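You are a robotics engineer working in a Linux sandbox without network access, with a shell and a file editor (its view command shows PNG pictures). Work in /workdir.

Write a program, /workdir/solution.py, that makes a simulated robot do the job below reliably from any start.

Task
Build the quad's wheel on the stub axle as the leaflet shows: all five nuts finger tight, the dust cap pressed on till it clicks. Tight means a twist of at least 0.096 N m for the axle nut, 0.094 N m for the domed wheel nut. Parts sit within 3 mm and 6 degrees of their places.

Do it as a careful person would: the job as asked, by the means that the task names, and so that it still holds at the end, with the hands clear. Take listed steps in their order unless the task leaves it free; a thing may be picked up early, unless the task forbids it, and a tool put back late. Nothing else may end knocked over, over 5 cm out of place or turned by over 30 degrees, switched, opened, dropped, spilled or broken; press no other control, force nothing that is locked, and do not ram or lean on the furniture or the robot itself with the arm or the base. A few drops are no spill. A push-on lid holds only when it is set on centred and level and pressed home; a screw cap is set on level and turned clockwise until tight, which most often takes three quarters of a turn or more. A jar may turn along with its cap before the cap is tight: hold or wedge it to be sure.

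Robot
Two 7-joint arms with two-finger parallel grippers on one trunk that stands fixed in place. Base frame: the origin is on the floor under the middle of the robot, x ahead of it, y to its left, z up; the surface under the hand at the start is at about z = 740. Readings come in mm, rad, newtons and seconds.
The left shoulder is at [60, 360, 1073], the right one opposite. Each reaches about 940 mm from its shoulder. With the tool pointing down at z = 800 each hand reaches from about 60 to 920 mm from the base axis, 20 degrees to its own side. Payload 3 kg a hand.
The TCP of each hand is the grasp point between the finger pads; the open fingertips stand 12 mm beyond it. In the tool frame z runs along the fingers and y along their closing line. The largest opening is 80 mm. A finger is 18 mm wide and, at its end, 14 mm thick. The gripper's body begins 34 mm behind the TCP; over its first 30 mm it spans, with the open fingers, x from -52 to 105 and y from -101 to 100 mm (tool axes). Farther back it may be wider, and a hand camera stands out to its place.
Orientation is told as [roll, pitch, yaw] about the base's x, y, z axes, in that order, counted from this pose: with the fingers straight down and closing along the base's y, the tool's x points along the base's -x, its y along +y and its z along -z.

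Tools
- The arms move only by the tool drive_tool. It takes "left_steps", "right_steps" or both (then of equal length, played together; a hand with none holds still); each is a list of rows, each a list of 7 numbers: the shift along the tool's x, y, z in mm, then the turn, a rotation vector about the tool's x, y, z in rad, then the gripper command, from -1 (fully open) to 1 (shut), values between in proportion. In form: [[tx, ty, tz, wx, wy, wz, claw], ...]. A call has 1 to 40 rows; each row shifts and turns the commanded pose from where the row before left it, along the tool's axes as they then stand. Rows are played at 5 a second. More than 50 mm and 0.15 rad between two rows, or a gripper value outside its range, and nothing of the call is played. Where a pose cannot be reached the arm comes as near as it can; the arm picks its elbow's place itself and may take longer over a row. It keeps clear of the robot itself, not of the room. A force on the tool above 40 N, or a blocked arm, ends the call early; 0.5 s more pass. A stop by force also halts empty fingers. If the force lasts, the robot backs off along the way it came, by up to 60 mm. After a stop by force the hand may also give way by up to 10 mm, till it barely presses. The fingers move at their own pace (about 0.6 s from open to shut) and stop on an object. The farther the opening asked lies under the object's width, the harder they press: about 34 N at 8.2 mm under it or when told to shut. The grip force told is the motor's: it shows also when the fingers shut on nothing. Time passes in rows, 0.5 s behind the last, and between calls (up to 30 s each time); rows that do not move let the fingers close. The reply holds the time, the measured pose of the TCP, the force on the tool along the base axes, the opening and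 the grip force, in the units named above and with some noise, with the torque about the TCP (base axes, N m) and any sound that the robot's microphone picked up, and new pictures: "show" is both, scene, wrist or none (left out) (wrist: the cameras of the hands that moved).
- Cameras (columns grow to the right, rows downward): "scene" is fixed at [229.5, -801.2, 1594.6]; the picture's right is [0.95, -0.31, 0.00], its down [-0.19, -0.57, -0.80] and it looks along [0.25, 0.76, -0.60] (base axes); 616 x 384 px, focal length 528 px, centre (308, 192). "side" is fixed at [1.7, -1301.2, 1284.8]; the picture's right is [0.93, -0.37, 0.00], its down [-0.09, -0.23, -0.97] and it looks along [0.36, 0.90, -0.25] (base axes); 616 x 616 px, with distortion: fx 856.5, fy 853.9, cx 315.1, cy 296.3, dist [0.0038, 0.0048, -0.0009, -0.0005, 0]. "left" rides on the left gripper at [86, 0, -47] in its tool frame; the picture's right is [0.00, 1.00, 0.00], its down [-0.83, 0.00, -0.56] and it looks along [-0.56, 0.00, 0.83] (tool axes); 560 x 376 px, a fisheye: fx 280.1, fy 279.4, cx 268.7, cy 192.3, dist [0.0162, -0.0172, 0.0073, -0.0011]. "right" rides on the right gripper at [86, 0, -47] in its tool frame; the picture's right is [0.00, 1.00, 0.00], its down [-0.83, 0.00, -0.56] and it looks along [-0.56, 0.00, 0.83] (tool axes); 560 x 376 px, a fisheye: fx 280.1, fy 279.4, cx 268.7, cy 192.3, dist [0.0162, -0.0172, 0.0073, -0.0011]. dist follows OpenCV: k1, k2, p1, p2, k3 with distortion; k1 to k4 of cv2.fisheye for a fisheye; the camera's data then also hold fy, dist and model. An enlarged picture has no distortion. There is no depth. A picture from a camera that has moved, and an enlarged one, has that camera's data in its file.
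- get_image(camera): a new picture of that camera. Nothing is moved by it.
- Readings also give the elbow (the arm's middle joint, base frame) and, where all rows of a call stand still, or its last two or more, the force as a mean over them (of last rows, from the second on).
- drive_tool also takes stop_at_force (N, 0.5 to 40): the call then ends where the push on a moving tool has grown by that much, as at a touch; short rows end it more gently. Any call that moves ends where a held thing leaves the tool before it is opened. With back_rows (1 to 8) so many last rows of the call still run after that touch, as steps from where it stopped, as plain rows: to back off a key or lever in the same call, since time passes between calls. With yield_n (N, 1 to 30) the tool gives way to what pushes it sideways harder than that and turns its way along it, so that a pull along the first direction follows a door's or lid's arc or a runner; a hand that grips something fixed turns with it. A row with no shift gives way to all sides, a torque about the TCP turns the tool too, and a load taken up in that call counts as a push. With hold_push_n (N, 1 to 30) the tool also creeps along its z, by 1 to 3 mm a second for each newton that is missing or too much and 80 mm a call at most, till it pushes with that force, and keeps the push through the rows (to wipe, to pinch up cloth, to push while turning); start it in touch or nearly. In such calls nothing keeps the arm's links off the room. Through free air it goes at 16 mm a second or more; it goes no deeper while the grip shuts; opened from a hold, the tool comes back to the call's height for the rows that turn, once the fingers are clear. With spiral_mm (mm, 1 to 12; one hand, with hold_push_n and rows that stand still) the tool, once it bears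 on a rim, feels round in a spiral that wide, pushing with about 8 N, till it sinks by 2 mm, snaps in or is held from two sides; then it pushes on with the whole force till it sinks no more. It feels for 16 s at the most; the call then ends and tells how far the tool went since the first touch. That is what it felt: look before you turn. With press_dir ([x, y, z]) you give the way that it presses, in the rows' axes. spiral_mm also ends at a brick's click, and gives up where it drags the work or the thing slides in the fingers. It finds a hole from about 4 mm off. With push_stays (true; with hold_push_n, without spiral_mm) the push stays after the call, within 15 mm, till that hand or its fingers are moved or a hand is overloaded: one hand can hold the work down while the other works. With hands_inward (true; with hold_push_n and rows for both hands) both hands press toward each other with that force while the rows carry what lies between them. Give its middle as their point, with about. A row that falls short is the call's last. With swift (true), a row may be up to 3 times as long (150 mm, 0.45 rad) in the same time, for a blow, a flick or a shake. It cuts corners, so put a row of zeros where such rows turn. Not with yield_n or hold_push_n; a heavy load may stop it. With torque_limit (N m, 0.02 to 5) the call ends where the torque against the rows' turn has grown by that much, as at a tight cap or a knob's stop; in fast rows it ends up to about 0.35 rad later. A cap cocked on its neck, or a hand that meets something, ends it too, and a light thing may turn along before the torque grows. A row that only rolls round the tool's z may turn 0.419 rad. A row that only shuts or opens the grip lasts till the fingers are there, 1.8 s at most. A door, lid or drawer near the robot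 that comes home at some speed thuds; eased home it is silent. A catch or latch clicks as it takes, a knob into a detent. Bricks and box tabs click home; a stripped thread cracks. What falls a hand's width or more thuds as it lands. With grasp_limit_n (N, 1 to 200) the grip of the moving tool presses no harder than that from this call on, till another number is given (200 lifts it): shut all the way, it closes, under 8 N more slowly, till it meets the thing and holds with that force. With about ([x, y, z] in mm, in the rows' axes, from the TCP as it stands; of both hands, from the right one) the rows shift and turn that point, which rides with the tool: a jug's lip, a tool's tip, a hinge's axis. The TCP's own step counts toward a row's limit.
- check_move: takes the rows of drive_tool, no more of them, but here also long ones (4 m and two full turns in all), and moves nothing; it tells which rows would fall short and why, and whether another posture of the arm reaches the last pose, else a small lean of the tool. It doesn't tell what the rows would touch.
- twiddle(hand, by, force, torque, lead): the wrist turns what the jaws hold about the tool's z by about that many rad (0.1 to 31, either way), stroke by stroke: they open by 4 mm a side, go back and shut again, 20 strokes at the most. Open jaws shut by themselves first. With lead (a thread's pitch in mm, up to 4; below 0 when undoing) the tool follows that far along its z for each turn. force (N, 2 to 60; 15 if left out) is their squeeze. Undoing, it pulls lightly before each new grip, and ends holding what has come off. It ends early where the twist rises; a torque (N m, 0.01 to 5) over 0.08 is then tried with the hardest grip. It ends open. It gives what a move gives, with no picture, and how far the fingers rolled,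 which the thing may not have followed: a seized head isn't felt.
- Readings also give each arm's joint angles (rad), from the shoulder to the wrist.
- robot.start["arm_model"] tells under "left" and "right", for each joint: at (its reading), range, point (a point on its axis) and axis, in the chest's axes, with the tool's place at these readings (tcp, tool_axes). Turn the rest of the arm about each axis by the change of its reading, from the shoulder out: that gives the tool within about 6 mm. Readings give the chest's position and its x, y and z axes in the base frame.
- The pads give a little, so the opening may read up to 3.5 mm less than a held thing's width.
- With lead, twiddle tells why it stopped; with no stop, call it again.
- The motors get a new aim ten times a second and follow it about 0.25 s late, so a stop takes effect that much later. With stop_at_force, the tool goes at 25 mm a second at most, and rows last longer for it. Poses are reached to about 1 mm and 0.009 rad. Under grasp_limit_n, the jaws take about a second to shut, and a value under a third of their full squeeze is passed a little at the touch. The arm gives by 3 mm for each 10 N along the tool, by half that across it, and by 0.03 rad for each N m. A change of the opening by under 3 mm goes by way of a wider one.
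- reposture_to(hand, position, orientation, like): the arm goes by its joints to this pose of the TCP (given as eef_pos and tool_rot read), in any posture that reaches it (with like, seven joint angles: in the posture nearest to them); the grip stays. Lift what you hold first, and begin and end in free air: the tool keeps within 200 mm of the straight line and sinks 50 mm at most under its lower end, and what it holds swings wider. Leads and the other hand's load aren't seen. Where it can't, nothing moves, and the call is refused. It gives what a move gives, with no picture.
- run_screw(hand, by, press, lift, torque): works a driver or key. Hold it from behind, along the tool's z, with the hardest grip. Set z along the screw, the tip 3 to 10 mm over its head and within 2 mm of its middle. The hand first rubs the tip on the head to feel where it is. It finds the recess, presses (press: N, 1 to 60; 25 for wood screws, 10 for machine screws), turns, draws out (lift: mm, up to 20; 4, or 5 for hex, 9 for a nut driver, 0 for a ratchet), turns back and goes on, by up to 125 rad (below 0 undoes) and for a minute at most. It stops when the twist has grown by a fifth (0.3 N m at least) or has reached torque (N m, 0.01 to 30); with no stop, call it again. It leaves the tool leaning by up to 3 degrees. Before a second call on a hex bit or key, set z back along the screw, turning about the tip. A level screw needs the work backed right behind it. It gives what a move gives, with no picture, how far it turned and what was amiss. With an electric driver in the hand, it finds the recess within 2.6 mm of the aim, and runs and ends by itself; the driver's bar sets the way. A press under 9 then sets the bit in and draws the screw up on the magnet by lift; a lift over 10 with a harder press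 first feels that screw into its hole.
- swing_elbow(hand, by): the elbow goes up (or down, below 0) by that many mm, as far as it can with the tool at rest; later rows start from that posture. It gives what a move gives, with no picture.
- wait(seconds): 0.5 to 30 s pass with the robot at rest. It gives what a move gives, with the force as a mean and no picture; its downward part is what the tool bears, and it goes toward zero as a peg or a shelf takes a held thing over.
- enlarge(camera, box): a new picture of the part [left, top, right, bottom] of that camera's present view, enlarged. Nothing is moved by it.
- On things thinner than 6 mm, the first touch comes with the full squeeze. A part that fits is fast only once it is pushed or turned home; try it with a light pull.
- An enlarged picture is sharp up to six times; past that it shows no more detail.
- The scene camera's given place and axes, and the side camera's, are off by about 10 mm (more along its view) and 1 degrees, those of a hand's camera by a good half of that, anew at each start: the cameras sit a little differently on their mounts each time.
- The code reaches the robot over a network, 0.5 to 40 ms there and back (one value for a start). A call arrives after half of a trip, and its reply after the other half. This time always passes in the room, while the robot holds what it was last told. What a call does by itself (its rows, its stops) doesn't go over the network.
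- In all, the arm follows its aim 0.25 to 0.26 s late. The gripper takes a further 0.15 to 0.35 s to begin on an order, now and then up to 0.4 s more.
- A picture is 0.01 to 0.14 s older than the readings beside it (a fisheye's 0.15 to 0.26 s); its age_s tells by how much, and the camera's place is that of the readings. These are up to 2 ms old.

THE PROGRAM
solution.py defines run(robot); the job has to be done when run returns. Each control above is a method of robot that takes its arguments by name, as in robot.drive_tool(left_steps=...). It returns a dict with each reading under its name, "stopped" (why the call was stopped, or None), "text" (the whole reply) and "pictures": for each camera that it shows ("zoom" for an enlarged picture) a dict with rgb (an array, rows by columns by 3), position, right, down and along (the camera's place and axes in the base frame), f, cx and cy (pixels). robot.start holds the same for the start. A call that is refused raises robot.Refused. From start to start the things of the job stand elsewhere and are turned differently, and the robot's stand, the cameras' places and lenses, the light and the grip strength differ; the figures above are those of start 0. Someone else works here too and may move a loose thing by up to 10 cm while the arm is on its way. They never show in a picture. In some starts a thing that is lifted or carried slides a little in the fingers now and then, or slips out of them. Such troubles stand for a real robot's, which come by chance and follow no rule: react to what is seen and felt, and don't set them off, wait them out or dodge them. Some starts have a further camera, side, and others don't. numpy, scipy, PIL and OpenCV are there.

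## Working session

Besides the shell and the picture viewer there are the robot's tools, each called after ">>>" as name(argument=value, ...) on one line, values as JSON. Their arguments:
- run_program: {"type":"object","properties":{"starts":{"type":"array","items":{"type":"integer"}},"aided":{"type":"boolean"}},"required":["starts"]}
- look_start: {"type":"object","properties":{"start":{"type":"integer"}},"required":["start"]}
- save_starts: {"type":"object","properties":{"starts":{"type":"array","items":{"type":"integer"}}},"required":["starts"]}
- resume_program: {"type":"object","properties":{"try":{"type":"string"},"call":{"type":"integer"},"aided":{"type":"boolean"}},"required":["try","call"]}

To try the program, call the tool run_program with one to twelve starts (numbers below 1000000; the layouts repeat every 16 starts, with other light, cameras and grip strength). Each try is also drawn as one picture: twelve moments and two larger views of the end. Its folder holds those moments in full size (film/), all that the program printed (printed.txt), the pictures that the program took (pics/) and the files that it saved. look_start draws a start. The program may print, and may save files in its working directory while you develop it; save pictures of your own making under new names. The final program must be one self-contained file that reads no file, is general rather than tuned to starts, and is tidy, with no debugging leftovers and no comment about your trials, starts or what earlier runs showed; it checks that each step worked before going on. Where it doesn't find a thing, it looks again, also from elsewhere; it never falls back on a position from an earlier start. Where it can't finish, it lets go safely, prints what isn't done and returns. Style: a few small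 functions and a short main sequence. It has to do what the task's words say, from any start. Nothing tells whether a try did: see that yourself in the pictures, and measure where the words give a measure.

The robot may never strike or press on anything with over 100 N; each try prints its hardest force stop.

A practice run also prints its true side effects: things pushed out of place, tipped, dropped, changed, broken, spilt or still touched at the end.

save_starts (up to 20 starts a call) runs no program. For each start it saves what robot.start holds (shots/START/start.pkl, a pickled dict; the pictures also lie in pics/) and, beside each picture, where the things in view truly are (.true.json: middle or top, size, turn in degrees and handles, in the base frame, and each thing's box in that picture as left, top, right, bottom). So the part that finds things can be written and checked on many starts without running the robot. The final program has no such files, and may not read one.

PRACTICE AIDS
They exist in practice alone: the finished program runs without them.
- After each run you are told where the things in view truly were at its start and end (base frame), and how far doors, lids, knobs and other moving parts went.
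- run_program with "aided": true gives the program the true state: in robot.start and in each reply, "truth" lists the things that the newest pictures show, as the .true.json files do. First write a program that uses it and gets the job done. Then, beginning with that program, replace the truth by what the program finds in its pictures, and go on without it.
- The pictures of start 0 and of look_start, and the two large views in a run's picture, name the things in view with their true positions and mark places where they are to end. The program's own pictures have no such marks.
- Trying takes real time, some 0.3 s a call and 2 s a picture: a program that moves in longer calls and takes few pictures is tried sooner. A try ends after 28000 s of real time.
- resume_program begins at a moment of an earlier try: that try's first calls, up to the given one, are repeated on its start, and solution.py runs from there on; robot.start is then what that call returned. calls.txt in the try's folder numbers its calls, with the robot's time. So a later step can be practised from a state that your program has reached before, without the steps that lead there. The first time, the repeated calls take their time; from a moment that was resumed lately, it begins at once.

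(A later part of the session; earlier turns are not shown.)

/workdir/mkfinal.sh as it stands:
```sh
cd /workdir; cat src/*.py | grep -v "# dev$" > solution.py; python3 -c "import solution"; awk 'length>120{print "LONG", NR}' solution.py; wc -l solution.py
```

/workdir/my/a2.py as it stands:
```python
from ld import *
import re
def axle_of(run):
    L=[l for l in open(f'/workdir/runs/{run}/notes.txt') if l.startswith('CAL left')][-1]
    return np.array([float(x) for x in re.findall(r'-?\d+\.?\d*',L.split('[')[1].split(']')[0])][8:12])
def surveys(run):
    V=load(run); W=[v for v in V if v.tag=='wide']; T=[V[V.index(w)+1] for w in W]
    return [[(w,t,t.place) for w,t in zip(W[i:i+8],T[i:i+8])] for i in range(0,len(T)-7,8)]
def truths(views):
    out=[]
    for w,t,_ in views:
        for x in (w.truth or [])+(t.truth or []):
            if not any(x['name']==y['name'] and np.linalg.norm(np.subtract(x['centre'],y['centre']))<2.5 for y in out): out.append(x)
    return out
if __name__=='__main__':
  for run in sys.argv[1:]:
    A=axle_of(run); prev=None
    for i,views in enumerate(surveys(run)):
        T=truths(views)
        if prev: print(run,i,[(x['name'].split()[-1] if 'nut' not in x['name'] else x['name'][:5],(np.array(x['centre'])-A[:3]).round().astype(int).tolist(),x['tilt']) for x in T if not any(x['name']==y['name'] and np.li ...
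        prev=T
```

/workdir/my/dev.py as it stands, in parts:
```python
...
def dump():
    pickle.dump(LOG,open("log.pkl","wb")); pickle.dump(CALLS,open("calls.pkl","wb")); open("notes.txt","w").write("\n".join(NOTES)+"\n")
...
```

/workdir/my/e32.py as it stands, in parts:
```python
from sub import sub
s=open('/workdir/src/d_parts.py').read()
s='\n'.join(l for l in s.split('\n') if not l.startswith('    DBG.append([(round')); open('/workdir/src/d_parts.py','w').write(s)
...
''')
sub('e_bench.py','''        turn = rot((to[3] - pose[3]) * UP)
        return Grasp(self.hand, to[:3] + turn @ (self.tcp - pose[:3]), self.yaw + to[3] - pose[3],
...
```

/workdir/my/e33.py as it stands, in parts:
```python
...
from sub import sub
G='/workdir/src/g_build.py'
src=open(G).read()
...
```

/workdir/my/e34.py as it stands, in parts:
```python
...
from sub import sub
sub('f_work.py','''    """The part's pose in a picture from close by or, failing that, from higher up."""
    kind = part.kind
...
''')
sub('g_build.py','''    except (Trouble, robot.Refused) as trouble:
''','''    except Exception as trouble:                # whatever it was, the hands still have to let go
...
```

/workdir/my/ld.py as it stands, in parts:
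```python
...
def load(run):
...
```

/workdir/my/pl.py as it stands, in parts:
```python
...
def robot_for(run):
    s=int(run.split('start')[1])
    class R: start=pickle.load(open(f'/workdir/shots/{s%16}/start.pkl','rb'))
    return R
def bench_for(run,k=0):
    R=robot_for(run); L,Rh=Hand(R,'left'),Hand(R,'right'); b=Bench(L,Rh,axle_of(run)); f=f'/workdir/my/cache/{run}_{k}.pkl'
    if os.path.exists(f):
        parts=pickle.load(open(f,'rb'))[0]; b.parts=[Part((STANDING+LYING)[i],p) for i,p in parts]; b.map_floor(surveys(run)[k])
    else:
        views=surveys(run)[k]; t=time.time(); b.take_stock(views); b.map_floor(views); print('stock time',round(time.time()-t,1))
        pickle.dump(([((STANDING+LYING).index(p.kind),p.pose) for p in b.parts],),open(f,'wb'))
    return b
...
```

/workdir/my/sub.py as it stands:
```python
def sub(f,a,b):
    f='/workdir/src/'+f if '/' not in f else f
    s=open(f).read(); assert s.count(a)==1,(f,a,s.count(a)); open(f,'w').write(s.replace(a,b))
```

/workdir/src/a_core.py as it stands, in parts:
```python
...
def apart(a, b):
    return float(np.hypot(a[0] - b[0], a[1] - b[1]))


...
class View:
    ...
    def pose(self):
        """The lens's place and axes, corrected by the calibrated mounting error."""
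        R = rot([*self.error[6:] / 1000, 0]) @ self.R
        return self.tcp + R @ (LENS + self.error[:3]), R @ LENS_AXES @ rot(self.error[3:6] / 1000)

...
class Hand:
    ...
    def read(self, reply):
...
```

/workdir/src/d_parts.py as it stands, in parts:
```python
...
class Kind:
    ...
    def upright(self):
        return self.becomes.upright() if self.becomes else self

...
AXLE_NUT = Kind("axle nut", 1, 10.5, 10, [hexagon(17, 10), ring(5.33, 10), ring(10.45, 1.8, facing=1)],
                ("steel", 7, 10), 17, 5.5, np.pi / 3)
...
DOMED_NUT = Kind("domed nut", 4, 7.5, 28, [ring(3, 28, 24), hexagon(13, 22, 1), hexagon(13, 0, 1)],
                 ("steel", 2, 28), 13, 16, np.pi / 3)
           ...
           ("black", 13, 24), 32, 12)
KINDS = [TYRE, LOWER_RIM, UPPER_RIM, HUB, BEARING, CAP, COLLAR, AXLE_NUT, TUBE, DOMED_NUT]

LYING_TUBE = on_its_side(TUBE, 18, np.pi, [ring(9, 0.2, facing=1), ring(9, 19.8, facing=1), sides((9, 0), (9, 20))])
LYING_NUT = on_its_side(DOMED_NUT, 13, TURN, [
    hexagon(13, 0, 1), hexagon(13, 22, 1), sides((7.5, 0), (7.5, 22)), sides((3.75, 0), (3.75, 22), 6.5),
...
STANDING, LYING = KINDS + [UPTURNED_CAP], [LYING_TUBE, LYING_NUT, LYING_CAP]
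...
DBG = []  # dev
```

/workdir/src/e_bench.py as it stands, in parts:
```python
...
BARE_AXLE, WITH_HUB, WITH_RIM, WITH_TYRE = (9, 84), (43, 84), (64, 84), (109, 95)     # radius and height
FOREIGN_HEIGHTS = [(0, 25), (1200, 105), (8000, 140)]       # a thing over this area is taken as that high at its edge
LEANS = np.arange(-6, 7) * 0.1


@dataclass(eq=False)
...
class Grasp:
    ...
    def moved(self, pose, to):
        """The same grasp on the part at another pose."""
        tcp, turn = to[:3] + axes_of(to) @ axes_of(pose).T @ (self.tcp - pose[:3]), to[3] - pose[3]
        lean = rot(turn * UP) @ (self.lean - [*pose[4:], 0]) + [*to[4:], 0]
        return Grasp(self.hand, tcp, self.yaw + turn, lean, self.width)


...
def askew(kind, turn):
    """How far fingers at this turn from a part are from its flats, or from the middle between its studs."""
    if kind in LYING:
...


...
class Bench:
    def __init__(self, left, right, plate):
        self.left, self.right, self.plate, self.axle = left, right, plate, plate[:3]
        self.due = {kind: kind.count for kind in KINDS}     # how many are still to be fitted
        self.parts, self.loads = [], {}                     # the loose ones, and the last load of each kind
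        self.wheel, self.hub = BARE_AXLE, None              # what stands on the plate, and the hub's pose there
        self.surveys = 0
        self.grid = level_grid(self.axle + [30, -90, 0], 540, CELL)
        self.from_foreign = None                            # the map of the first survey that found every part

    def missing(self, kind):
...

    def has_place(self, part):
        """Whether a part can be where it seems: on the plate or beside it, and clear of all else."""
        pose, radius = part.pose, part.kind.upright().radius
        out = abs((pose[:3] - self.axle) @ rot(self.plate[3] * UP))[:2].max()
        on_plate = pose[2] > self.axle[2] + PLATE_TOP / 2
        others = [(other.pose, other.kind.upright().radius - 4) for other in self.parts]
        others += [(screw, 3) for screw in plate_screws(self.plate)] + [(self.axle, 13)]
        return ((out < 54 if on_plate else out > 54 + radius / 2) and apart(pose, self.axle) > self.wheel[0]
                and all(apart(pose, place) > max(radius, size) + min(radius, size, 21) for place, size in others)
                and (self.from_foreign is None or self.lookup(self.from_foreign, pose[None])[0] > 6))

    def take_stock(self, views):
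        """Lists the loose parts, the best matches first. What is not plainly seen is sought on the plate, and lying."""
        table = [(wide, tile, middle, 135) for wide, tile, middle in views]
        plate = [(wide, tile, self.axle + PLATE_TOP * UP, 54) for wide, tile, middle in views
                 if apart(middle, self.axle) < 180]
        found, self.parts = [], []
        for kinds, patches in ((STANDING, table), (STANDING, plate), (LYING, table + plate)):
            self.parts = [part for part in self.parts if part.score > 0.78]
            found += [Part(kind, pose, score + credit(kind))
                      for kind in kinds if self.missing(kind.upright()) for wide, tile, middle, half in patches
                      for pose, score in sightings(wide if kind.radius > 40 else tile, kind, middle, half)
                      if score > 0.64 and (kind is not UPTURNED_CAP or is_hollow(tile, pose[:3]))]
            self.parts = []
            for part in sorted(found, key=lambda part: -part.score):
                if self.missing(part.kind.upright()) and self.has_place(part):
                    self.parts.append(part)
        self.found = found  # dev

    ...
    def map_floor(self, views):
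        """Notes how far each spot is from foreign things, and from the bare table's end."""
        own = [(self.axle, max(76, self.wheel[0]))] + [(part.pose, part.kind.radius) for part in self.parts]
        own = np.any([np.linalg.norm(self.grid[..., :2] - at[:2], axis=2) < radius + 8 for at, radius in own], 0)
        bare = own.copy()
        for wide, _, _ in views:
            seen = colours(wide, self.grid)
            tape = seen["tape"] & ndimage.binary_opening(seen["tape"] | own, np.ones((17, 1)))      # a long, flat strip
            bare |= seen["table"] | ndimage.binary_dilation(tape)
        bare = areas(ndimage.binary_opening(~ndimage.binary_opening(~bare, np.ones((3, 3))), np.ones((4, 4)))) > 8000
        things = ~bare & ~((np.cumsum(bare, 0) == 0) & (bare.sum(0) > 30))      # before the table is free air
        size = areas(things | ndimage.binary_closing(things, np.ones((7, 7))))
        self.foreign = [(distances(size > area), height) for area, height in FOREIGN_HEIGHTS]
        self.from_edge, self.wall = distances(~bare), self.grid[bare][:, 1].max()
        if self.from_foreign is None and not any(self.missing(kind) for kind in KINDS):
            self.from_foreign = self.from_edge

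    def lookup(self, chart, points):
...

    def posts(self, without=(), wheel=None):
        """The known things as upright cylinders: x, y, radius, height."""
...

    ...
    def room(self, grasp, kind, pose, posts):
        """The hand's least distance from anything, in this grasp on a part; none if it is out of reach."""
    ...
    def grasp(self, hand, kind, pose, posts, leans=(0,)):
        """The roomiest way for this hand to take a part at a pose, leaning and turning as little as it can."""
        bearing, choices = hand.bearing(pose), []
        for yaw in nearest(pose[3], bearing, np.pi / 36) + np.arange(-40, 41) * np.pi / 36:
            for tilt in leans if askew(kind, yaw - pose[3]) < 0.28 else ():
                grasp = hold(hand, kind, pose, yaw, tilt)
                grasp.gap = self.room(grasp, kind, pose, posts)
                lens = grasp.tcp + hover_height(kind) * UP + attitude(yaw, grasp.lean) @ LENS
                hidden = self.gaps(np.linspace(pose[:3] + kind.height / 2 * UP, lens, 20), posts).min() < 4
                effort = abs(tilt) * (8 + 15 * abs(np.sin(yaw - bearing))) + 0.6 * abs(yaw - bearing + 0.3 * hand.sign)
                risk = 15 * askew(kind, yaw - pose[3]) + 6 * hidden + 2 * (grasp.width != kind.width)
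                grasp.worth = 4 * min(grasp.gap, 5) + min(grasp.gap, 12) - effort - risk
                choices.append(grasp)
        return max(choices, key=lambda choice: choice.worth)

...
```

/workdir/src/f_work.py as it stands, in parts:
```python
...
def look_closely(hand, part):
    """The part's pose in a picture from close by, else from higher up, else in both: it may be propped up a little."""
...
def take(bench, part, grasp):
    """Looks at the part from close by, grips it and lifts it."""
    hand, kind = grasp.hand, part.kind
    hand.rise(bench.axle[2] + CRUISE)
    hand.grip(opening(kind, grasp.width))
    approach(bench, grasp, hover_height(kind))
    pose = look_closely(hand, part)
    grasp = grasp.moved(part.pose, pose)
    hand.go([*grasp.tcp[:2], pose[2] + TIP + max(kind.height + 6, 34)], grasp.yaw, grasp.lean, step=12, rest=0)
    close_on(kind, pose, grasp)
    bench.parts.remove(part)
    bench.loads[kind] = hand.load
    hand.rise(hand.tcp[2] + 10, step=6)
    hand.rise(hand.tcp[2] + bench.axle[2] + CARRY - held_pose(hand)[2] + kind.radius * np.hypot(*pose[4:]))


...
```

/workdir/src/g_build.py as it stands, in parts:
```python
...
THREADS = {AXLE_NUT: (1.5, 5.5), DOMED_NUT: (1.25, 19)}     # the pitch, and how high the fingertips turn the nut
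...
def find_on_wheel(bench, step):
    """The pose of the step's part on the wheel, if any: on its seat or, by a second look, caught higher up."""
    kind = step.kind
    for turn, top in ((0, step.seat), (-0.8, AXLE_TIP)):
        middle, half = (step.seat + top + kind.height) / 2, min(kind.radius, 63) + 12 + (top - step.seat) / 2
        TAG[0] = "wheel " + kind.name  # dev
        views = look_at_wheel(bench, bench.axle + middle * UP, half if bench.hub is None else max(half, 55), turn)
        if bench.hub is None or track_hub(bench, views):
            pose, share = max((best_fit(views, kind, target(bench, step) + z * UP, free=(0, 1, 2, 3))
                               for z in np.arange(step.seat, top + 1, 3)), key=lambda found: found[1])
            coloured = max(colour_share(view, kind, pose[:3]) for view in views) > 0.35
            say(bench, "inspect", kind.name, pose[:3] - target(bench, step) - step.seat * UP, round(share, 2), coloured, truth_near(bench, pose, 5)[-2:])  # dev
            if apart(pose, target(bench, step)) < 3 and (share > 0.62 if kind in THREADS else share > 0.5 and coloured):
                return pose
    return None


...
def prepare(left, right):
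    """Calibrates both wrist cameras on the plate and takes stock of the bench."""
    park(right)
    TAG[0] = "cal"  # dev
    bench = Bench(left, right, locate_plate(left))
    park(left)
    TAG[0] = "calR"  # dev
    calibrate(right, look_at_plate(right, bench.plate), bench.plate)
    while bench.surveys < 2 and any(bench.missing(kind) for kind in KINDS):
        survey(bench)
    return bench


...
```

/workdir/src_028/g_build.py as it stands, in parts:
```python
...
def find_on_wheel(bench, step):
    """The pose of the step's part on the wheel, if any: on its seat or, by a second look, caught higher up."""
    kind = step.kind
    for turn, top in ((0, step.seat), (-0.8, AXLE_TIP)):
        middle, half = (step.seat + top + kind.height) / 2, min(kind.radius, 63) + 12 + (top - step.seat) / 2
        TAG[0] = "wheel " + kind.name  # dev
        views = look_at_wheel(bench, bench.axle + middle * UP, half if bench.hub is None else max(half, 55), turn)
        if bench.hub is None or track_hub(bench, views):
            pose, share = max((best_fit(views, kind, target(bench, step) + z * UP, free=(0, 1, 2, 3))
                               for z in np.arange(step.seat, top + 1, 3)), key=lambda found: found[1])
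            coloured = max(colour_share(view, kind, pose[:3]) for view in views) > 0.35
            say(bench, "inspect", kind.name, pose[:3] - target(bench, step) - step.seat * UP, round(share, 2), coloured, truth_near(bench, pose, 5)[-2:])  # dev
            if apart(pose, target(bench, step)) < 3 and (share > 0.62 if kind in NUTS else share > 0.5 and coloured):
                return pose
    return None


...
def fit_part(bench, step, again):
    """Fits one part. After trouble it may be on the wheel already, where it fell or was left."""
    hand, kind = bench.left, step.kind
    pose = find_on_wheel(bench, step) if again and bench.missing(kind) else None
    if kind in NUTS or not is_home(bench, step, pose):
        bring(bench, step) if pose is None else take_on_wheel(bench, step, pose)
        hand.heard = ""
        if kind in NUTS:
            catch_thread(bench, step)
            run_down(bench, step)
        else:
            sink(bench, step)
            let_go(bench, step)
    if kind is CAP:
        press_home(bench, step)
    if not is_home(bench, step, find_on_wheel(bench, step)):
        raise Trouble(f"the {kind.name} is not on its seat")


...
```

```bash
cd /workdir/my; cat > b6.py <<'EOF'
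from pl import *
for run in ('027_start7','028_start23','029_start39','030_start55','036_start7'):
    b=bench_for(run)
    print(run,b.axle)
    for part in b.parts:
        if part.kind is DOMED_NUT and part.pose[1]<0:
            gs=[b.grasp(h,part.kind,part.pose,b.posts([part],WITH_TYRE),LEANS) for h in (b.left,b.right)]
            print('  ',part.pose[:4],[(round(g.gap,1),round(float(np.linalg.norm(g.lean)),2)) for g in gs],[round(float(b.lookup(c,part.pose[None])[0])) for c,_ in b.foreign])
    im=np.dstack([np.clip(c,0,60)*4 for c,_ in b.foreign]).astype(np.uint8); cv2.imwrite(f'/tmp/{run}.png',im[::-1,::-1])
cv2.imwrite('/workdir/my/o.png',np.hstack([cv2.imread(f'/tmp/{r}.png') for r in ('027_start7','028_start23','030_start55','036_start7')]))
EOF
python3 b6.py
```

```text
027_start7 [688.17 244.72 740.  ]
   [ 844.81 -123.17  740.     -6.18] [(-inf, 0.6), (np.float64(-4.5), 0.3)] [36, 36, 36]
   [599.74 -99.87 740.    -6.82] [(np.float64(10.5), 0.0), (np.float64(10.5), 0.0)] [61, 129, 280]
028_start23 [688.21 244.97 739.9 ]
   [ 845.16 -122.89  739.9     3.7 ] [(-inf, 0.6), (np.float64(4.4), 0.4)] [38, 38, 38]
   [599.68 -99.97 739.9    4.59] [(np.float64(13.8), 0.0), (np.float64(13.8), 0.0)] [60, 129, 281]
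stock time 30.6
029_start39 [687.84 245.16 740.  ]
   [ 844.65 -122.61  740.      3.65] [(-inf, 0.6), (np.float64(7.1), 0.4)] [37, 37, 37]
   [599.09 -99.36 740.     5.67] [(np.float64(12.4), 0.0), (np.float64(12.4), 0.0)] [60, 128, 281]
stock time 30.6
030_start55 [687.81 245.09 740.  ]
   [ 844.25 -122.93  740.     -5.13] [(-inf, 0.6), (np.float64(-4.5), 0.4)] [36, 36, 36]
   [598.85 -99.74 740.    -3.46] [(np.float64(11.3), 0.1), (np.float64(10.1), 0.0)] [60, 128, 281]
stock time 50.5
036_start7 [687.96 244.96 740.1 ]
   [ 844.46 -123.11  740.1    -6.78] [(-inf, 0.6), (np.float64(3.5), 0.4)] [37, 37, 37]
   [599.18 -99.8  740.1   -7.18] [(np.float64(11.0), 0.0), (np.float64(11.0), 0.0)] [97, 129, 281]
   [ 567.79 -160.92  740.1    -3.21] [(np.float64(17.9), 0.0), (np.float64(11.8), 0.0)] [45, 109, 315]
```

View /workdir/my/o.png

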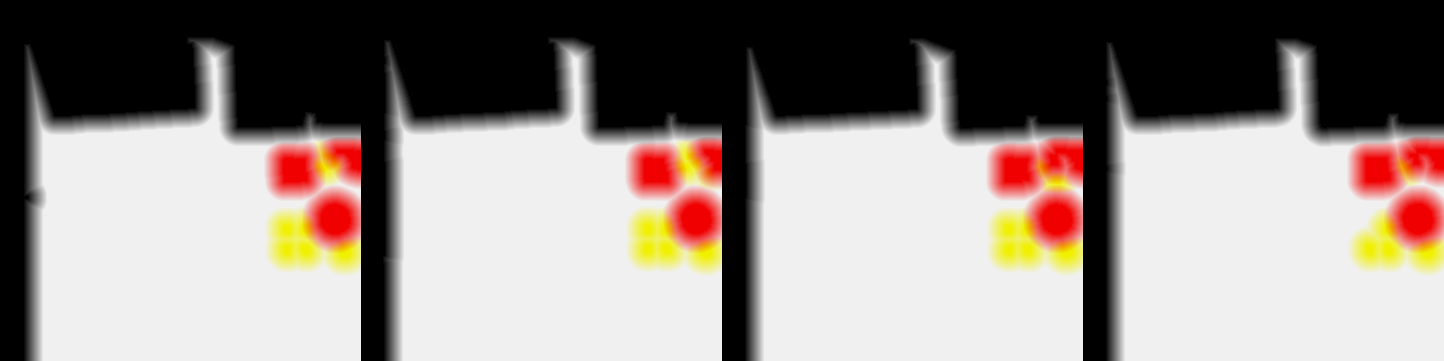

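```bash
cd /workdir/my; cat > b7.py <<'EOF'
from pl import *
run='036_start7'; S=surveys(run)[0]
R=robot_for(run); b=Bench(Hand(R,'left'),Hand(R,'right'),axle_of(run)); b.take_stock(S)
print([(p.kind.name,p.kind in LYING,p.pose[:3].round().tolist(),round(float(p.score),2)) for p in b.parts])
print([(p.kind.name,p.kind in LYING,p.pose[:3].round().tolist(),round(float(p.score),2)) for p in b.found if p.kind.upright() is DOMED_NUT])
print([(t['name'],t['centre']) for t in truths(S) if 'nut' in t['name']])
print(S[0][0].table_shade, [e['shade'] for e in pickle.load(open(f'/workdir/runs/{run}/log.pkl','rb')) if e['tag']=='wide'][0])
cv2.imwrite('o.png',np.vstack([np.hstack([cv2.resize(bgr(t.rgb),(400,400)) for w,t,_ in S[i:i+4]]) for i in (0,4)]))
EOF
python3 b7.py; grep "survey" ../runs/036_start7/notes.txt
```

```text
[('upper rim half', False, [618.0, 91.0, 740.0], 1.08), ('wheel bearing', False, [568.0, 323.0, 740.0], 1.07), ('dust cap', False, [595.0, -47.0, 740.0], 1.07), ('wheel bearing', False, [500.0, 164.0, 740.0], 1.07), ('brass collar', False, [498.0, 347.0, 740.0], 1.07), ('tyre', False, [727.0, 445.0, 740.0], 0.97), ('distance tube', False, [557.0, 470.0, 740.0], 0.97), ('lower rim half', False, [786.0, 77.0, 740.0], 0.96), ('axle nut', False, [782.0, 173.0, 740.0], 0.96), ('domed nut', False, [844.0, -123.0, 740.0], 0.91), ('wheel hub', False, [688.0, -77.0, 740.0], 0.89), ('domed nut', False, [519.0, 66.0, 740.0], 0.86), ('domed nut', False, [599.0, -100.0, 740.0], 0.84), ('domed nut', False, [568.0, -161.0, 740.0], 0.73)]
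[('domed nut', False, [785.0, 178.0, 740.0], 0.76), ('domed nut', False, [734.0, 288.0, 740.0], 0.68), ('domed nut', False, [790.0, 216.0, 740.0], 0.72), ('domed nut', False, [844.0, -123.0, 740.0], 0.91), ('domed nut', False, [847.0, -117.0, 740.0], 0.72), ('domed nut', False, [594.0, -56.0, 740.0], 0.74), ('domed nut', False, [599.0, -100.0, 740.0], 0.84), ('domed nut', False, [568.0, -161.0, 740.0], 0.73), ('domed nut', False, [599.0, -94.0, 740.0], 0.79), ('domed nut', False, [504.0, 162.0, 740.0], 0.68), ('domed nut', False, [519.0, 66.0, 740.0], 0.86), ('domed nut', False, [525.0, 68.0, 740.0], 0.77), ('domed nut', False, [505.0, 167.0, 740.0], 0.76), ('domed nut', False, [639.0, 288.0, 740.0], 0.71), ('domed nut', False, [556.0, 467.0, 740.0], 0.74), ('domed nut', False, [736.0, 287.0, 750.0], 0.71), ('domed nut', False, [698.0, 251.0, 750.0], 0.65), ('domed nut', False, [638.0, 287.0, 750.0], 0.69)]
[('axle nut', [782.0, 173.0, 745.0]), ('domed wheel nut', [600.0, -99.0, 754.0]), ('domed wheel nut', [519.0, 66.0, 754.0]), ('domed wheel nut', [790.0, 217.0, 754.0]), ('domed wheel nut', [845.0, -123.0, 754.0])]
[4.93 5.13 5.07] [4.93 5.13 5.08]
81 survey: missing [] []
```

View /workdir/my/o.png

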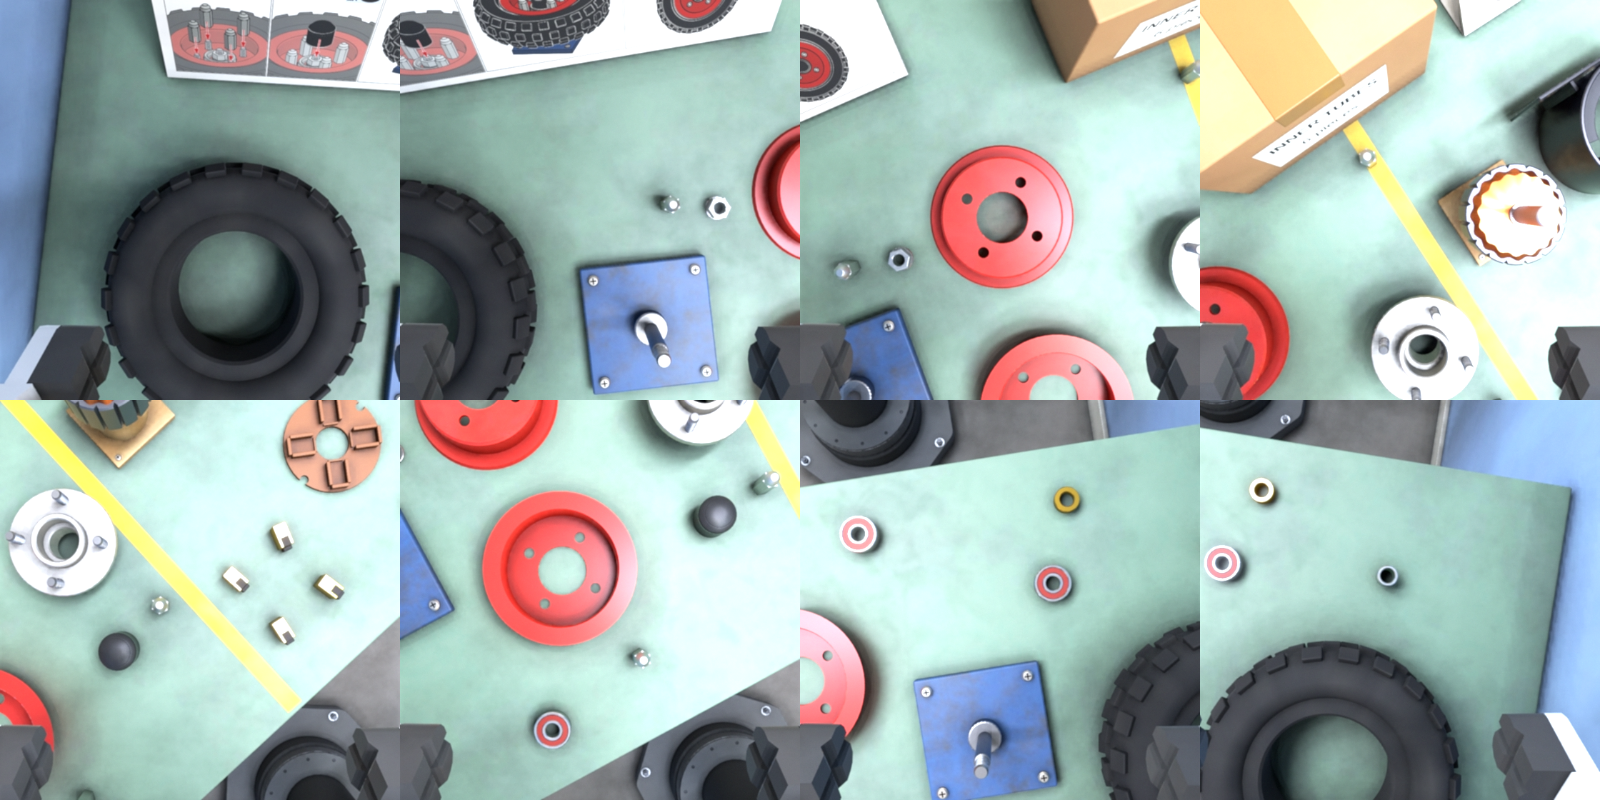

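```bash
cd /workdir/my; cat > b8.py <<'EOF'
from pl import *
import glob
runs=[f.split('/')[-2] for f in sorted(glob.glob('/workdir/runs/0*/notes.txt')) if f.split('/')[-2][:3] in ('027','028','029','030','035','036')]
names={'domed nut':'domed','axle nut':'axle nut','distance tube':'tube'}
for run in runs[int(sys.argv[1])::2]:
    S=surveys(run)[0]; T=truths(S)
    R=robot_for(run); b=Bench(Hand(R,'left'),Hand(R,'right'),axle_of(run)); b.take_stock(S)
    pickle.dump([((STANDING+LYING).index(p.kind),p.pose,p.score,p in b.parts) for p in b.found],open(f'cache/found_{run}.pk','wb'))
    low=sorted([(round(float(p.score),2),p.kind.name) for p in b.parts])[:3]
    false=[(round(float(p.score),2),p.kind.name,p.pose[:2].round().tolist()) for p in b.found if all(apart(p.pose,q.pose)>q.kind.radius+12 for q in b.parts) and apart(p.pose,b.axle)>80]
    print(run,low,'| false',sorted(false)[::-1][:2],flush=True)
EOF
(python3 b8.py 0 > b8a.txt & python3 b8.py 1 > b8b.txt; wait); cat b8a.txt b8b.txt
```

```text
027_start10 [(0.88, 'domed nut'), (0.88, 'domed nut'), (0.88, 'domed nut')] | false []
027_start5 [(0.84, 'domed nut'), (0.87, 'domed nut'), (0.88, 'domed nut')] | false [(0.73, 'domed nut', [568.0, -161.0])]
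028_start18 [(0.77, 'domed nut'), (0.88, 'domed nut'), (0.88, 'wheel hub')] | false [(0.65, 'domed nut', [517.0, -161.0]), (0.65, 'domed nut', [465.0, -162.0])]
028_start27 [(0.85, 'domed nut'), (0.86, 'domed nut'), (0.87, 'domed nut')] | false []
029_start15 [(0.87, 'domed nut'), (0.88, 'domed nut'), (0.88, 'domed nut')] | false []
029_start43 [(0.85, 'domed nut'), (0.86, 'domed nut'), (0.87, 'domed nut')] | false []
030_start31 [(0.86, 'domed nut'), (0.88, 'domed nut'), (0.88, 'domed nut')] | false []
030_start55 [(0.84, 'domed nut'), (0.85, 'domed nut'), (0.85, 'domed nut')] | false [(0.65, 'domed nut', [566.0, -161.0])]
027_start4 [(0.83, 'domed nut'), (0.86, 'domed nut'), (0.88, 'domed nut')] | false [(0.74, 'domed nut', [568.0, -211.0])]
027_start7 [(0.84, 'domed nut'), (0.84, 'domed nut'), (0.86, 'domed nut')] | false [(0.68, 'domed nut', [567.0, -161.0])]
028_start23 [(0.81, 'domed nut'), (0.87, 'domed nut'), (0.87, 'domed nut')] | false []
028_start29 [(0.87, 'domed nut'), (0.89, 'domed nut'), (0.89, 'domed nut')] | false [(0.68, 'domed nut', [568.0, -211.0])]
029_start39 [(0.8, 'domed nut'), (0.86, 'domed nut'), (0.88, 'domed nut')] | false []
029_start45 [(0.89, 'domed nut'), (0.89, 'domed nut'), (0.89, 'domed nut')] | false [(0.65, 'domed nut', [442.0, 324.0])]
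030_start36 [(0.83, 'domed nut'), (0.87, 'domed nut'), (0.87, 'wheel hub')] | false [(0.65, 'domed nut', [567.0, -210.0])]
030_start59 [(0.86, 'domed nut'), (0.87, 'domed nut'), (0.88, 'domed nut')] | false [(0.65, 'domed nut', [618.0, -161.0])]
035_start10 [(0.86, 'domed nut'), (0.86, 'domed nut'), (0.87, 'domed nut')] | false []
035_start5 [(0.83, 'domed nut'), (0.87, 'domed nut'), (0.88, 'domed nut')] | false [(0.76, 'domed nut', [568.0, -161.0])]
036_start2 [(0.79, 'domed nut'), (0.88, 'domed nut'), (0.89, 'domed nut')] | false []
036_start7 [(0.73, 'domed nut'), (0.84, 'domed nut'), (0.86, 'domed nut')] | false [(0.72, 'domed nut', [790.0, 216.0])]
```

```bash
cd /workdir; sh my/nt.sh 028_start23 170 | tail -22; cat > my/e35.py <<'EOF'
import sys; sys.path.insert(0,'/workdir/my')
from sub import sub
sub('e_bench.py','''LEANS = np.arange(-6, 7) * 0.1
''','''LEANS = np.arange(-6, 7) * 0.1
PLAIN = 0.78                                    # a match this good is beyond doubt
''')
sub('e_bench.py','if part.score > 0.78]','if part.score > PLAIN]')
sub('e_bench.py','''    def has_place(self, part):''','''    def all_plain(self):
        return not any(self.missing(kind) for kind in KINDS) and all(part.score > PLAIN for part in self.parts)

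    def has_place(self, part):''')
sub('e_bench.py','if self.from_foreign is None and not any(self.missing(kind) for kind in KINDS):','if self.from_foreign is None and self.all_plain():')
sub('e_bench.py','the first survey that found every part','the first survey that showed every part plainly')
sub('g_build.py','while bench.surveys < 2 and any(bench.missing(kind) for kind in KINDS):','while bench.surveys < 3 and not bench.all_plain():')
sub('e_bench.py','for tilt in leans if askew(kind, yaw - pose[3]) < 0.28 else ():','for tilt in leans if kind in (AXLE_NUT, DOMED_NUT) or askew(kind, yaw - pose[3]) < 0.28 else ():')
EOF
python3 my/e35.py; cd my; sed -i 's/^    im=np.*//; s/^cv2.imwrite.*//' b6.py; python3 b6.py
```

```text
896 inspect domed nut [ 0.11 0.07 -0.25] 0.94 True [('heel nut', [720.0, 241.0], 68.0, 41.0, 0)]
906 hover domed nut left [519.19 66.29 739.9 ] [-0.37 0.61 -0.02] 0.96 lean 0.01
918 held domed nut [-0.05 -0.18 -0. ] -0.0 0.94 w 12.0 [655.16 249.21 103.4 ] [([655.0, 249.0], 103.0, 0)]
924 sunk [-0.4 -0.45 0.5 ] [ 0.7 -0.6 -1.5]
928 first 74.3 -5.24 [-0.1 0.2 2.4] stops so far: 1, the hardest at 40 N
1265 inspect domed nut [-0.05 0.06 -0.32] 0.95 True [('heel nut', [657.0, 256.0], 68.0, -82.0, 0)]
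1275 hover domed nut left [599.7 -99.87 739.9 ] [0.02 0.1 0.32] 0.83 lean 0.00
1289 held domed nut [-0.06 -0.28 -0. ] 0.02 0.96 w 12.0 [699.84 275.72 104.2 ] [([700.0, 275.0], 104.0, 1)]
1294 sunk [0.33 0.16 0.5 ] [ 0.5 0.4 -0.5]
1298 first 74.3 -5.24 [0.7 1.1 1.4] stops so far: 1, the hardest at 40 N
1578 inspect domed nut [-0.11 -0.09 0.19] 0.92 True [('heel nut', [704.0, 273.0], 68.0, -37.0, 0)]
1578 TROUBLE no hand can get at the domed nut stops so far: 1, the hardest at 40 N [670.9 302.4 888.9]
1615 survey: missing [] []
1615 TROUBLE no hand can get at the domed nut stops so far: 1, the hardest at 40 N [ 687.5 244.7 1019.9]
1658 survey: missing [] []
1658 TROUBLE no hand can get at the domed nut stops so far: 1, the hardest at 40 N [ 687.8 244.2 1020.7]
1698 survey: missing [] []
1698 TROUBLE no hand can get at the domed nut stops so far: 1, the hardest at 40 N [ 688.1 245.1 1019.9]
1741 survey: missing [] []
1741 TROUBLE no hand can get at the domed nut stops so far: 1, the hardest at 40 N [ 688. 245. 1019.5]
1783 survey: missing [] []
1783 TROUBLE no hand can get at the domed nut stops so far: 1, the hardest at 40 N [ 687.8 245.7 1020.2]
027_start7 [688.17 244.72 740.  ]
   [ 844.81 -123.17  740.     -6.18] [(-inf, 0.6), (np.float64(6.7), 0.4)] [36, 36, 36]
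   [599.74 -99.87 740.    -6.82] [(np.float64(10.5), 0.0), (np.float64(10.5), 0.0)] [61, 129, 280]
028_start23 [688.21 244.97 739.9 ]
   [ 845.16 -122.89  739.9     3.7 ] [(-inf, 0.6), (np.float64(4.4), 0.4)] [38, 38, 38]
   [599.68 -99.97 739.9    4.59] [(np.float64(13.8), 0.0), (np.float64(13.8), 0.0)] [60, 129, 281]
029_start39 [687.84 245.16 740.  ]
   [ 844.65 -122.61  740.      3.65] [(-inf, 0.6), (np.float64(7.1), 0.4)] [37, 37, 37]
   [599.09 -99.36 740.     5.67] [(np.float64(12.4), 0.0), (np.float64(12.4), 0.0)] [60, 128, 281]
030_start55 [687.81 245.09 740.  ]
   [ 844.25 -122.93  740.     -5.13] [(-inf, 0.6), (np.float64(4.6), 0.4)] [36, 36, 36]
   [598.85 -99.74 740.    -3.46] [(np.float64(11.3), 0.1), (np.float64(10.1), 0.0)] [60, 128, 281]
036_start7 [687.96 244.96 740.1 ]
   [ 844.46 -123.11  740.1    -6.78] [(-inf, 0.6), (np.float64(3.5), 0.4)] [37, 37, 37]
   [599.18 -99.8  740.1   -7.18] [(np.float64(11.0), 0.0), (np.float64(11.0), 0.0)] [97, 129, 281]
   [ 567.79 -160.92  740.1    -3.21] [(np.float64(17.9), 0.0), (np.float64(11.8), 0.0)] [45, 109, 315]
```

```bash
cd /workdir; cat > my/e36.py <<'EOF'
import sys; sys.path.insert(0,'/workdir/my')
from sub import sub
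sub('e_bench.py','kind in (AXLE_NUT, DOMED_NUT) or','kind in NUTS or')
sub('d_parts.py','''TUBE, DOMED_NUT]

''','''TUBE, DOMED_NUT]
NUTS = [AXLE_NUT, DOMED_NUT]

''')
sub('f_work.py','''    pose = look_closely(hand, part)
''','''    pose = look_closely(hand, part)
    if kind in NUTS and bench.room(grasp.moved(part.pose, pose), kind, pose, bench.posts([part])) < 3:
        pose[3] = part.pose[3]                  # there is no room to follow its flats: it will turn in the fingers
''')
s=open('/workdir/src/g_build.py').read().replace('kind in THREADS','kind in NUTS'); open('/workdir/src/g_build.py','w').write(s)
EOF
python3 my/e36.py; sh mkfinal.sh; cd my; R=$(ls cache | grep "_0.pkl" | sed 's/_0.pkl//'); (python3 pl.py $(echo "$R" | sed -n '1~2p') > pl_a.txt &  python3 pl.py $(echo "$R" | sed -n '2~2p') > pl_b.txt; wait); cat pl_a.txt pl_b.txt | grep -v "^       " | paste - - | cut -c1-170; grep -c FAIL pl_a.txt pl_b.txt
```

```text
1436 solution.py
025_start12 missing [] []	    16.1 s; direct gaps [28, 18, 15, 30, 17, 50, 17, 17, 13, 34, 21, 10, 17, 10]
025_start3 missing [] []	    18.8 s; direct gaps [20, 32, 37, 24, 21, 8, 34, 22, 15, 26, 25, 15, 47, 10]
026_start0 missing [] []	    9.1 s; direct gaps [46, 28, 4, 46, 23, 12, 49, 13, 12, 34, 25, 23, 60, 14]
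026_start6 missing [] []	    13.1 s; direct gaps [16, 23, 13, 48, 8, 8, 31, 20, 22, 34, 24, 13, 9, 42]
027_start10 missing [] []	    4.3 s; direct gaps [12, 23, 12, 42, 6, 11, 15, 12, 24, 41, 27, 16, 13, 9]
027_start5 missing [] []	    16.9 s; direct gaps [22, 25, 20, 13, 14, 14, 35, 14, 27, 40, 9, 21, 60, 29]
028_start18 missing [] []	    18.3 s; direct gaps [14, 14, 50, 54, 23, 18, 36, 55, 6, 44, 34, 10, 10, 30]
028_start27 missing [] []	    20.0 s; direct gaps [12, 29, 23, 54, 25, 50, 53, 15, 12, 23, 22, 16, 60, 26]
029_start15 missing [] []	    11.7 s; direct gaps [29, 17, 9, 33, 13, 14, 35, 26, 19, 36, 32, 29, 27, 55]
029_start43 missing [] []	    20.6 s; direct gaps [13, 29, 13, 54, 25, 50, 53, 14, 12, 39, 23, 16, 60, 27]
036_start7 missing [] []	    5.1 s; direct gaps [28, 42, 11, 28, 16, 14, 51, 33, 24, 35, 28, 24, 42, 56]
025_start1 missing [] []	    16.7 s; direct gaps [28, 32, 13, 15, 20, 14, 22, 17, 12, 34, 60, 10, 12, 14]
025_start8 missing [] []	    18.6 s; direct gaps [12, 17, 15, 42, 15, 8, 36, 50, 8, 60, 34, 25, 16, 9]
026_start14 missing [] []	    12.1 s; direct gaps [18, 28, 14, 15, 19, 15, 34, 14, 29, 32, 21, 18, 10, 11]
026_start9 missing [] []	    20.9 s; direct gaps [12, 12, 11, 24, 15, 24, 35, 15, 24, 53, 21, 15, 11, 29]
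027_start4 missing [] []	    12.6 s; direct gaps [13, 14, 26, 44, 8, 20, 27, 44, 11, 25, 33, 60, 10, 11]
027_start7 missing [] []	    10.3 s; direct gaps [28, 42, 11, 29, 16, 14, 36, 33, 24, 37, 36, 22, 36, 56]
028_start23 missing [] []	    10.9 s; direct gaps [28, 42, 11, 29, 16, 14, 36, 33, 24, 40, 36, 24, 42, 56]
028_start29 missing [] []	    26.0 s; direct gaps [4, 31, 12, 42, 13, 8, 35, 13, 19, 32, 11, 9, 40, 20]
029_start39 missing [] []	    10.2 s; direct gaps [28, 42, 11, 27, 15, 13, 36, 33, 24, 35, 33, 24, 37, 56]
030_start55 missing [] []	    9.7 s; direct gaps [28, 42, 10, 26, 16, 13, 36, 33, 24, 36, 35, 17, 36, 56]
pl_a.txt:0
pl_b.txt:0
```

```bash
cd /workdir; rm -rf src_037; cp -r src src_037; cp solution.py my/final_037.py; grep -c "dev\|NOTES\|say(\|TAG\|DBG" solution.py
```

```text
0
```

>>> run_program(starts=[103,107,102,105])

```text
start 103: the program ran to its end; ended at 951 s after 594 calls; force stops 0; side effects: whl hub on the floor; picture: runs/037_start103/film.png
truly, at the start (base frame, mm): brass collar middle [498.0, 347.0, 744.0], turned 54.0 degrees; distance tube middle [557.0, 470.0, 750.0], turned -35.0 degrees; wheel bearing middle [568.0, 324.0, 745.0], turned 112.0 degrees; wheel bearing middle [500.0, 164.0, 745.0], turned -173.0 degrees; wheel hub middle [688.0, -77.0, 766.0], turned -91.0 degrees; red rim half middle [786.0, 77.0, 751.0], turned -93.0 degrees; red rim half middle [618.0, 91.0, 751.0], turned -101.0 degrees; knobbly tyre middle [727.0, 445.0, 769.0], turned 89.0 degrees; axle nut middle [782.0, 174.0, 745.0], turned -2.0 degrees; domed wheel nut middle [600.0, -99.0, 754.0], turned -138.0 degrees; domed wheel nut middle [519.0, 66.0, 754.0], turned -176.0 degrees; domed wheel nut middle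 [790.0, 217.0, 754.0], turned -29.0 degrees; domed wheel nut middle [845.0, -122.0, 754.0], turned -115.0 degrees; black dust cap middle [595.0, -47.0, 753.0], turned 112.0 degrees; brass brush holder middle [571.0, -162.0, 747.0], turned 5.0 degrees; brass brush holder middle [511.0, -161.0, 747.0], turned -10.0 degrees
truly, at the end (base frame, mm): brass collar middle [688.0, 246.0, 764.0], turned 36.0 degrees; distance tube middle [688.0, 245.0, 788.0], turned -60.0 degrees; wheel bearing middle [568.0, 324.0, 745.0], turned 112.0 degrees; wheel bearing middle [688.0, 245.0, 773.0], turned -163.0 degrees; wheel hub middle [552.0, -145.0, 27.0], turned 44.0 degrees; red rim half middle [786.0, 77.0, 751.0], turned -93.0 degrees; red rim half middle [618.0, 91.0, 751.0], turned -101.0 degrees; knobbly tyre middle [727.0, 445.0, 769.0], turned 89.0 degrees; axle nut middle [782.0, 174.0, 745.0], turned -2.0 degrees; domed wheel nut middle [600.0, -99.0, 754.0], turned -138.0 degrees; domed wheel nut middle [519.0, 66.0, 754.0], turned -176.0 degrees; domed wheel nut middle [790.0, 217.0, 754.0], turned -29.0 degrees; domed wheel nut middle [845.0, -122.0, 754.0], turned -115.0 degrees; black dust cap middle [595.0, -47.0, 753.0], turned 112.0 degrees; motor bearing middle [508.0, -397.0, 745.0], turned -90.0 degrees; motor bearing middle [508.0, -332.0, 745.0], turned -90.0 degrees
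Trying again: the wheel hub slipped out of the fingers.
Trying again: the wheel hub slipped out of the fingers.
Trying again: no wheel hub was found.
Trying again: no wheel hub was found.
Trying again: no wheel hub was found.
Trying again: no wheel hub was found.
Trying again: no wheel hub was found.
Stopped: no wheel hub was found. Not fitted: wheel hub, wheel bearing, axle nut, lower rim half, tyre, upper rim half, domed nut, domed nut, domed nut, domed nut, dust cap.

start 107: the program ran to its end; ended at 868 s after 568 calls; force stops 14, the hardest at 61 N; side effects: none; picture: runs/037_start107/film.png
truly, at the start (base frame, mm): brass collar middle [842.0, 232.0, 744.0], turned -56.0 degrees; distance tube middle [831.0, 176.0, 750.0], turned 110.0 degrees; wheel bearing middle [572.0, -5.0, 745.0], turned 128.0 degrees; wheel bearing middle [584.0, 247.0, 745.0], turned 151.0 degrees; wheel hub middle [684.0, -63.0, 766.0], turned 130.0 degrees; red rim half middle [831.0, 50.0, 751.0], turned -100.0 degrees; red rim half middle [637.0, 126.0, 751.0], turned -177.0 degrees; knobbly tyre middle [739.0, 500.0, 769.0], turned -93.0 degrees; axle nut middle [528.0, 295.0, 745.0], turned -120.0 degrees; domed wheel nut middle [539.0, -105.0, 754.0], turned -65.0 degrees; domed wheel nut middle [731.0, 358.0, 754.0], turned -132.0 degrees; domed wheel nut middle [578.0, -119.0, 754.0], turned 33.0 degrees; domed wheel nut middle [791.0, -114.0, 754.0], turned -122.0 degrees; black dust cap middle [527.0, 136.0, 753.0], turned -22.0 degrees; brass brush holder middle [561.0, -162.0, 747.0], turned -10.0 degrees; brass brush holder middle [621.0, -162.0, 747.0], turned 5.0 degrees
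truly, at the end (base frame, mm): brass collar middle [738.0, 245.0, 764.0], turned -55.0 degrees; distance tube middle [738.0, 245.0, 788.0], turned 114.0 degrees; wheel bearing middle [738.0, 245.0, 803.0], turned 145.0 degrees; wheel bearing middle [738.0, 245.0, 773.0], turned 154.0 degrees; wheel hub middle [738.0, 246.0, 794.0], turned 133.0 degrees; red rim half middle [738.0, 245.0, 794.0], turned -49.0 degrees; red rim half middle [637.0, 126.0, 751.0], turned -177.0 degrees; knobbly tyre middle [739.0, 500.0, 769.0], turned -93.0 degrees; axle nut middle [738.0, 245.0, 813.0], turned 6.0 degrees; domed wheel nut middle [539.0, -105.0, 754.0], turned -65.0 degrees; domed wheel nut middle [605.0, 390.0, 754.0], turned -123.0 degrees; domed wheel nut middle [578.0, -119.0, 754.0], turned 33.0 degrees; domed wheel nut middle [791.0, -114.0, 754.0], turned -122.0 degrees; black dust cap middle [527.0, 136.0, 753.0], turned -22.0 degrees; wheel leaflet middle [1030.0, 246.0, 873.0], turned -91.0 degrees; motor bearing middle [558.0, -397.0, 745.0], turned -90.0 degrees
Trying again: the fingers missed the wheel bearing.
Trying again: the lower rim half is not on its seat.
Trying again: the fingers missed the lower rim half.
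Trying again: the left arm was stopped on its way.
Trying again: the left arm was stopped on its way.
Trying again: the left arm was stopped on its way.
Trying again: the left arm was stopped on its way.
Trying again: the left arm was stopped on its way.
Stopped: the left arm was stopped on its way. Not fitted: lower rim half, tyre, upper rim half, domed nut, domed nut, domed nut, domed nut, dust cap.

start 102: the program ran to its end; ended at 1446 s after 988 calls; force stops 0; side effects: none; picture: runs/037_start102/film.png
truly, at the start (base frame, mm): 
truly, at the end (base frame, mm): brass collar middle [738.0, 295.0, 764.0], turned 86.0 degrees; distance tube middle [738.0, 295.0, 788.0], turned -70.0 degrees; wheel bearing middle [738.0, 295.0, 803.0], turned -23.0 degrees; wheel bearing middle [738.0, 295.0, 773.0], turned -101.0 degrees; wheel hub middle [738.0, 295.0, 794.0], turned 98.0 degrees; red rim half middle [738.0, 296.0, 794.0], turned -82.0 degrees; red rim half middle [739.0, 294.0, 817.0], turned -82.0 degrees; knobbly tyre middle [738.0, 295.0, 805.0], turned 102.0 degrees; axle nut middle [738.0, 295.0, 813.0], turned 71.0 degrees; domed wheel nut middle [758.0, 321.0, 822.0], turned 94.0 degrees; domed wheel nut middle [765.0, 275.0, 822.0], turned 137.0 degrees; domed wheel nut middle [718.0, 268.0, 822.0], turned 159.0 degrees; domed wheel nut middle [712.0, 315.0, 822.0], turned -150.0 degrees; black dust cap middle [738.0, 295.0, 821.0], turned -73.0 degrees; motor bearing middle [558.0, -347.0, 745.0], turned -90.0 degrees; black spacer middle [558.0, -472.0, 744.0], turned -90.0 degrees
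Trying again: the dust cap has slid in the fingers.

start 105: the program ran to its end; ended at 1527 s after 984 calls; force stops 0; side effects: none; picture: runs/037_start105/film.png
truly, at the start (base frame, mm): 
truly, at the end (base frame, mm): brass collar middle [738.0, 245.0, 764.0], turned 157.0 degrees; distance tube middle [738.0, 245.0, 788.0], turned 57.0 degrees; wheel bearing middle [738.0, 245.0, 803.0], turned -47.0 degrees; wheel bearing middle [738.0, 245.0, 773.0], turned -143.0 degrees; wheel hub middle [739.0, 245.0, 794.0], turned -77.0 degrees; red rim half middle [738.0, 246.0, 794.0], turned -78.0 degrees; red rim half middle [739.0, 246.0, 817.0], turned -166.0 degrees; knobbly tyre middle [738.0, 245.0, 805.0], turned -158.0 degrees; axle nut middle [738.0, 245.0, 813.0], turned -54.0 degrees; domed wheel nut middle [721.0, 217.0, 822.0], turned -28.0 degrees; domed wheel nut middle [767.0, 228.0, 822.0], turned 79.0 degrees; domed wheel nut middle [711.0, 263.0, 822.0], turned -157.0 degrees; domed wheel nut middle [756.0, 273.0, 822.0], turned -151.0 degrees; black dust cap middle [739.0, 245.0, 821.0], turned -24.0 degrees; motor bearing middle [558.0, -397.0, 745.0], turned -90.0 degrees; motor bearing middle [558.0, -332.0, 745.0], turned -90.0 degrees
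Trying again: the wheel hub slipped out of the fingers.
Trying again: the axle nut has slid in the fingers.
```

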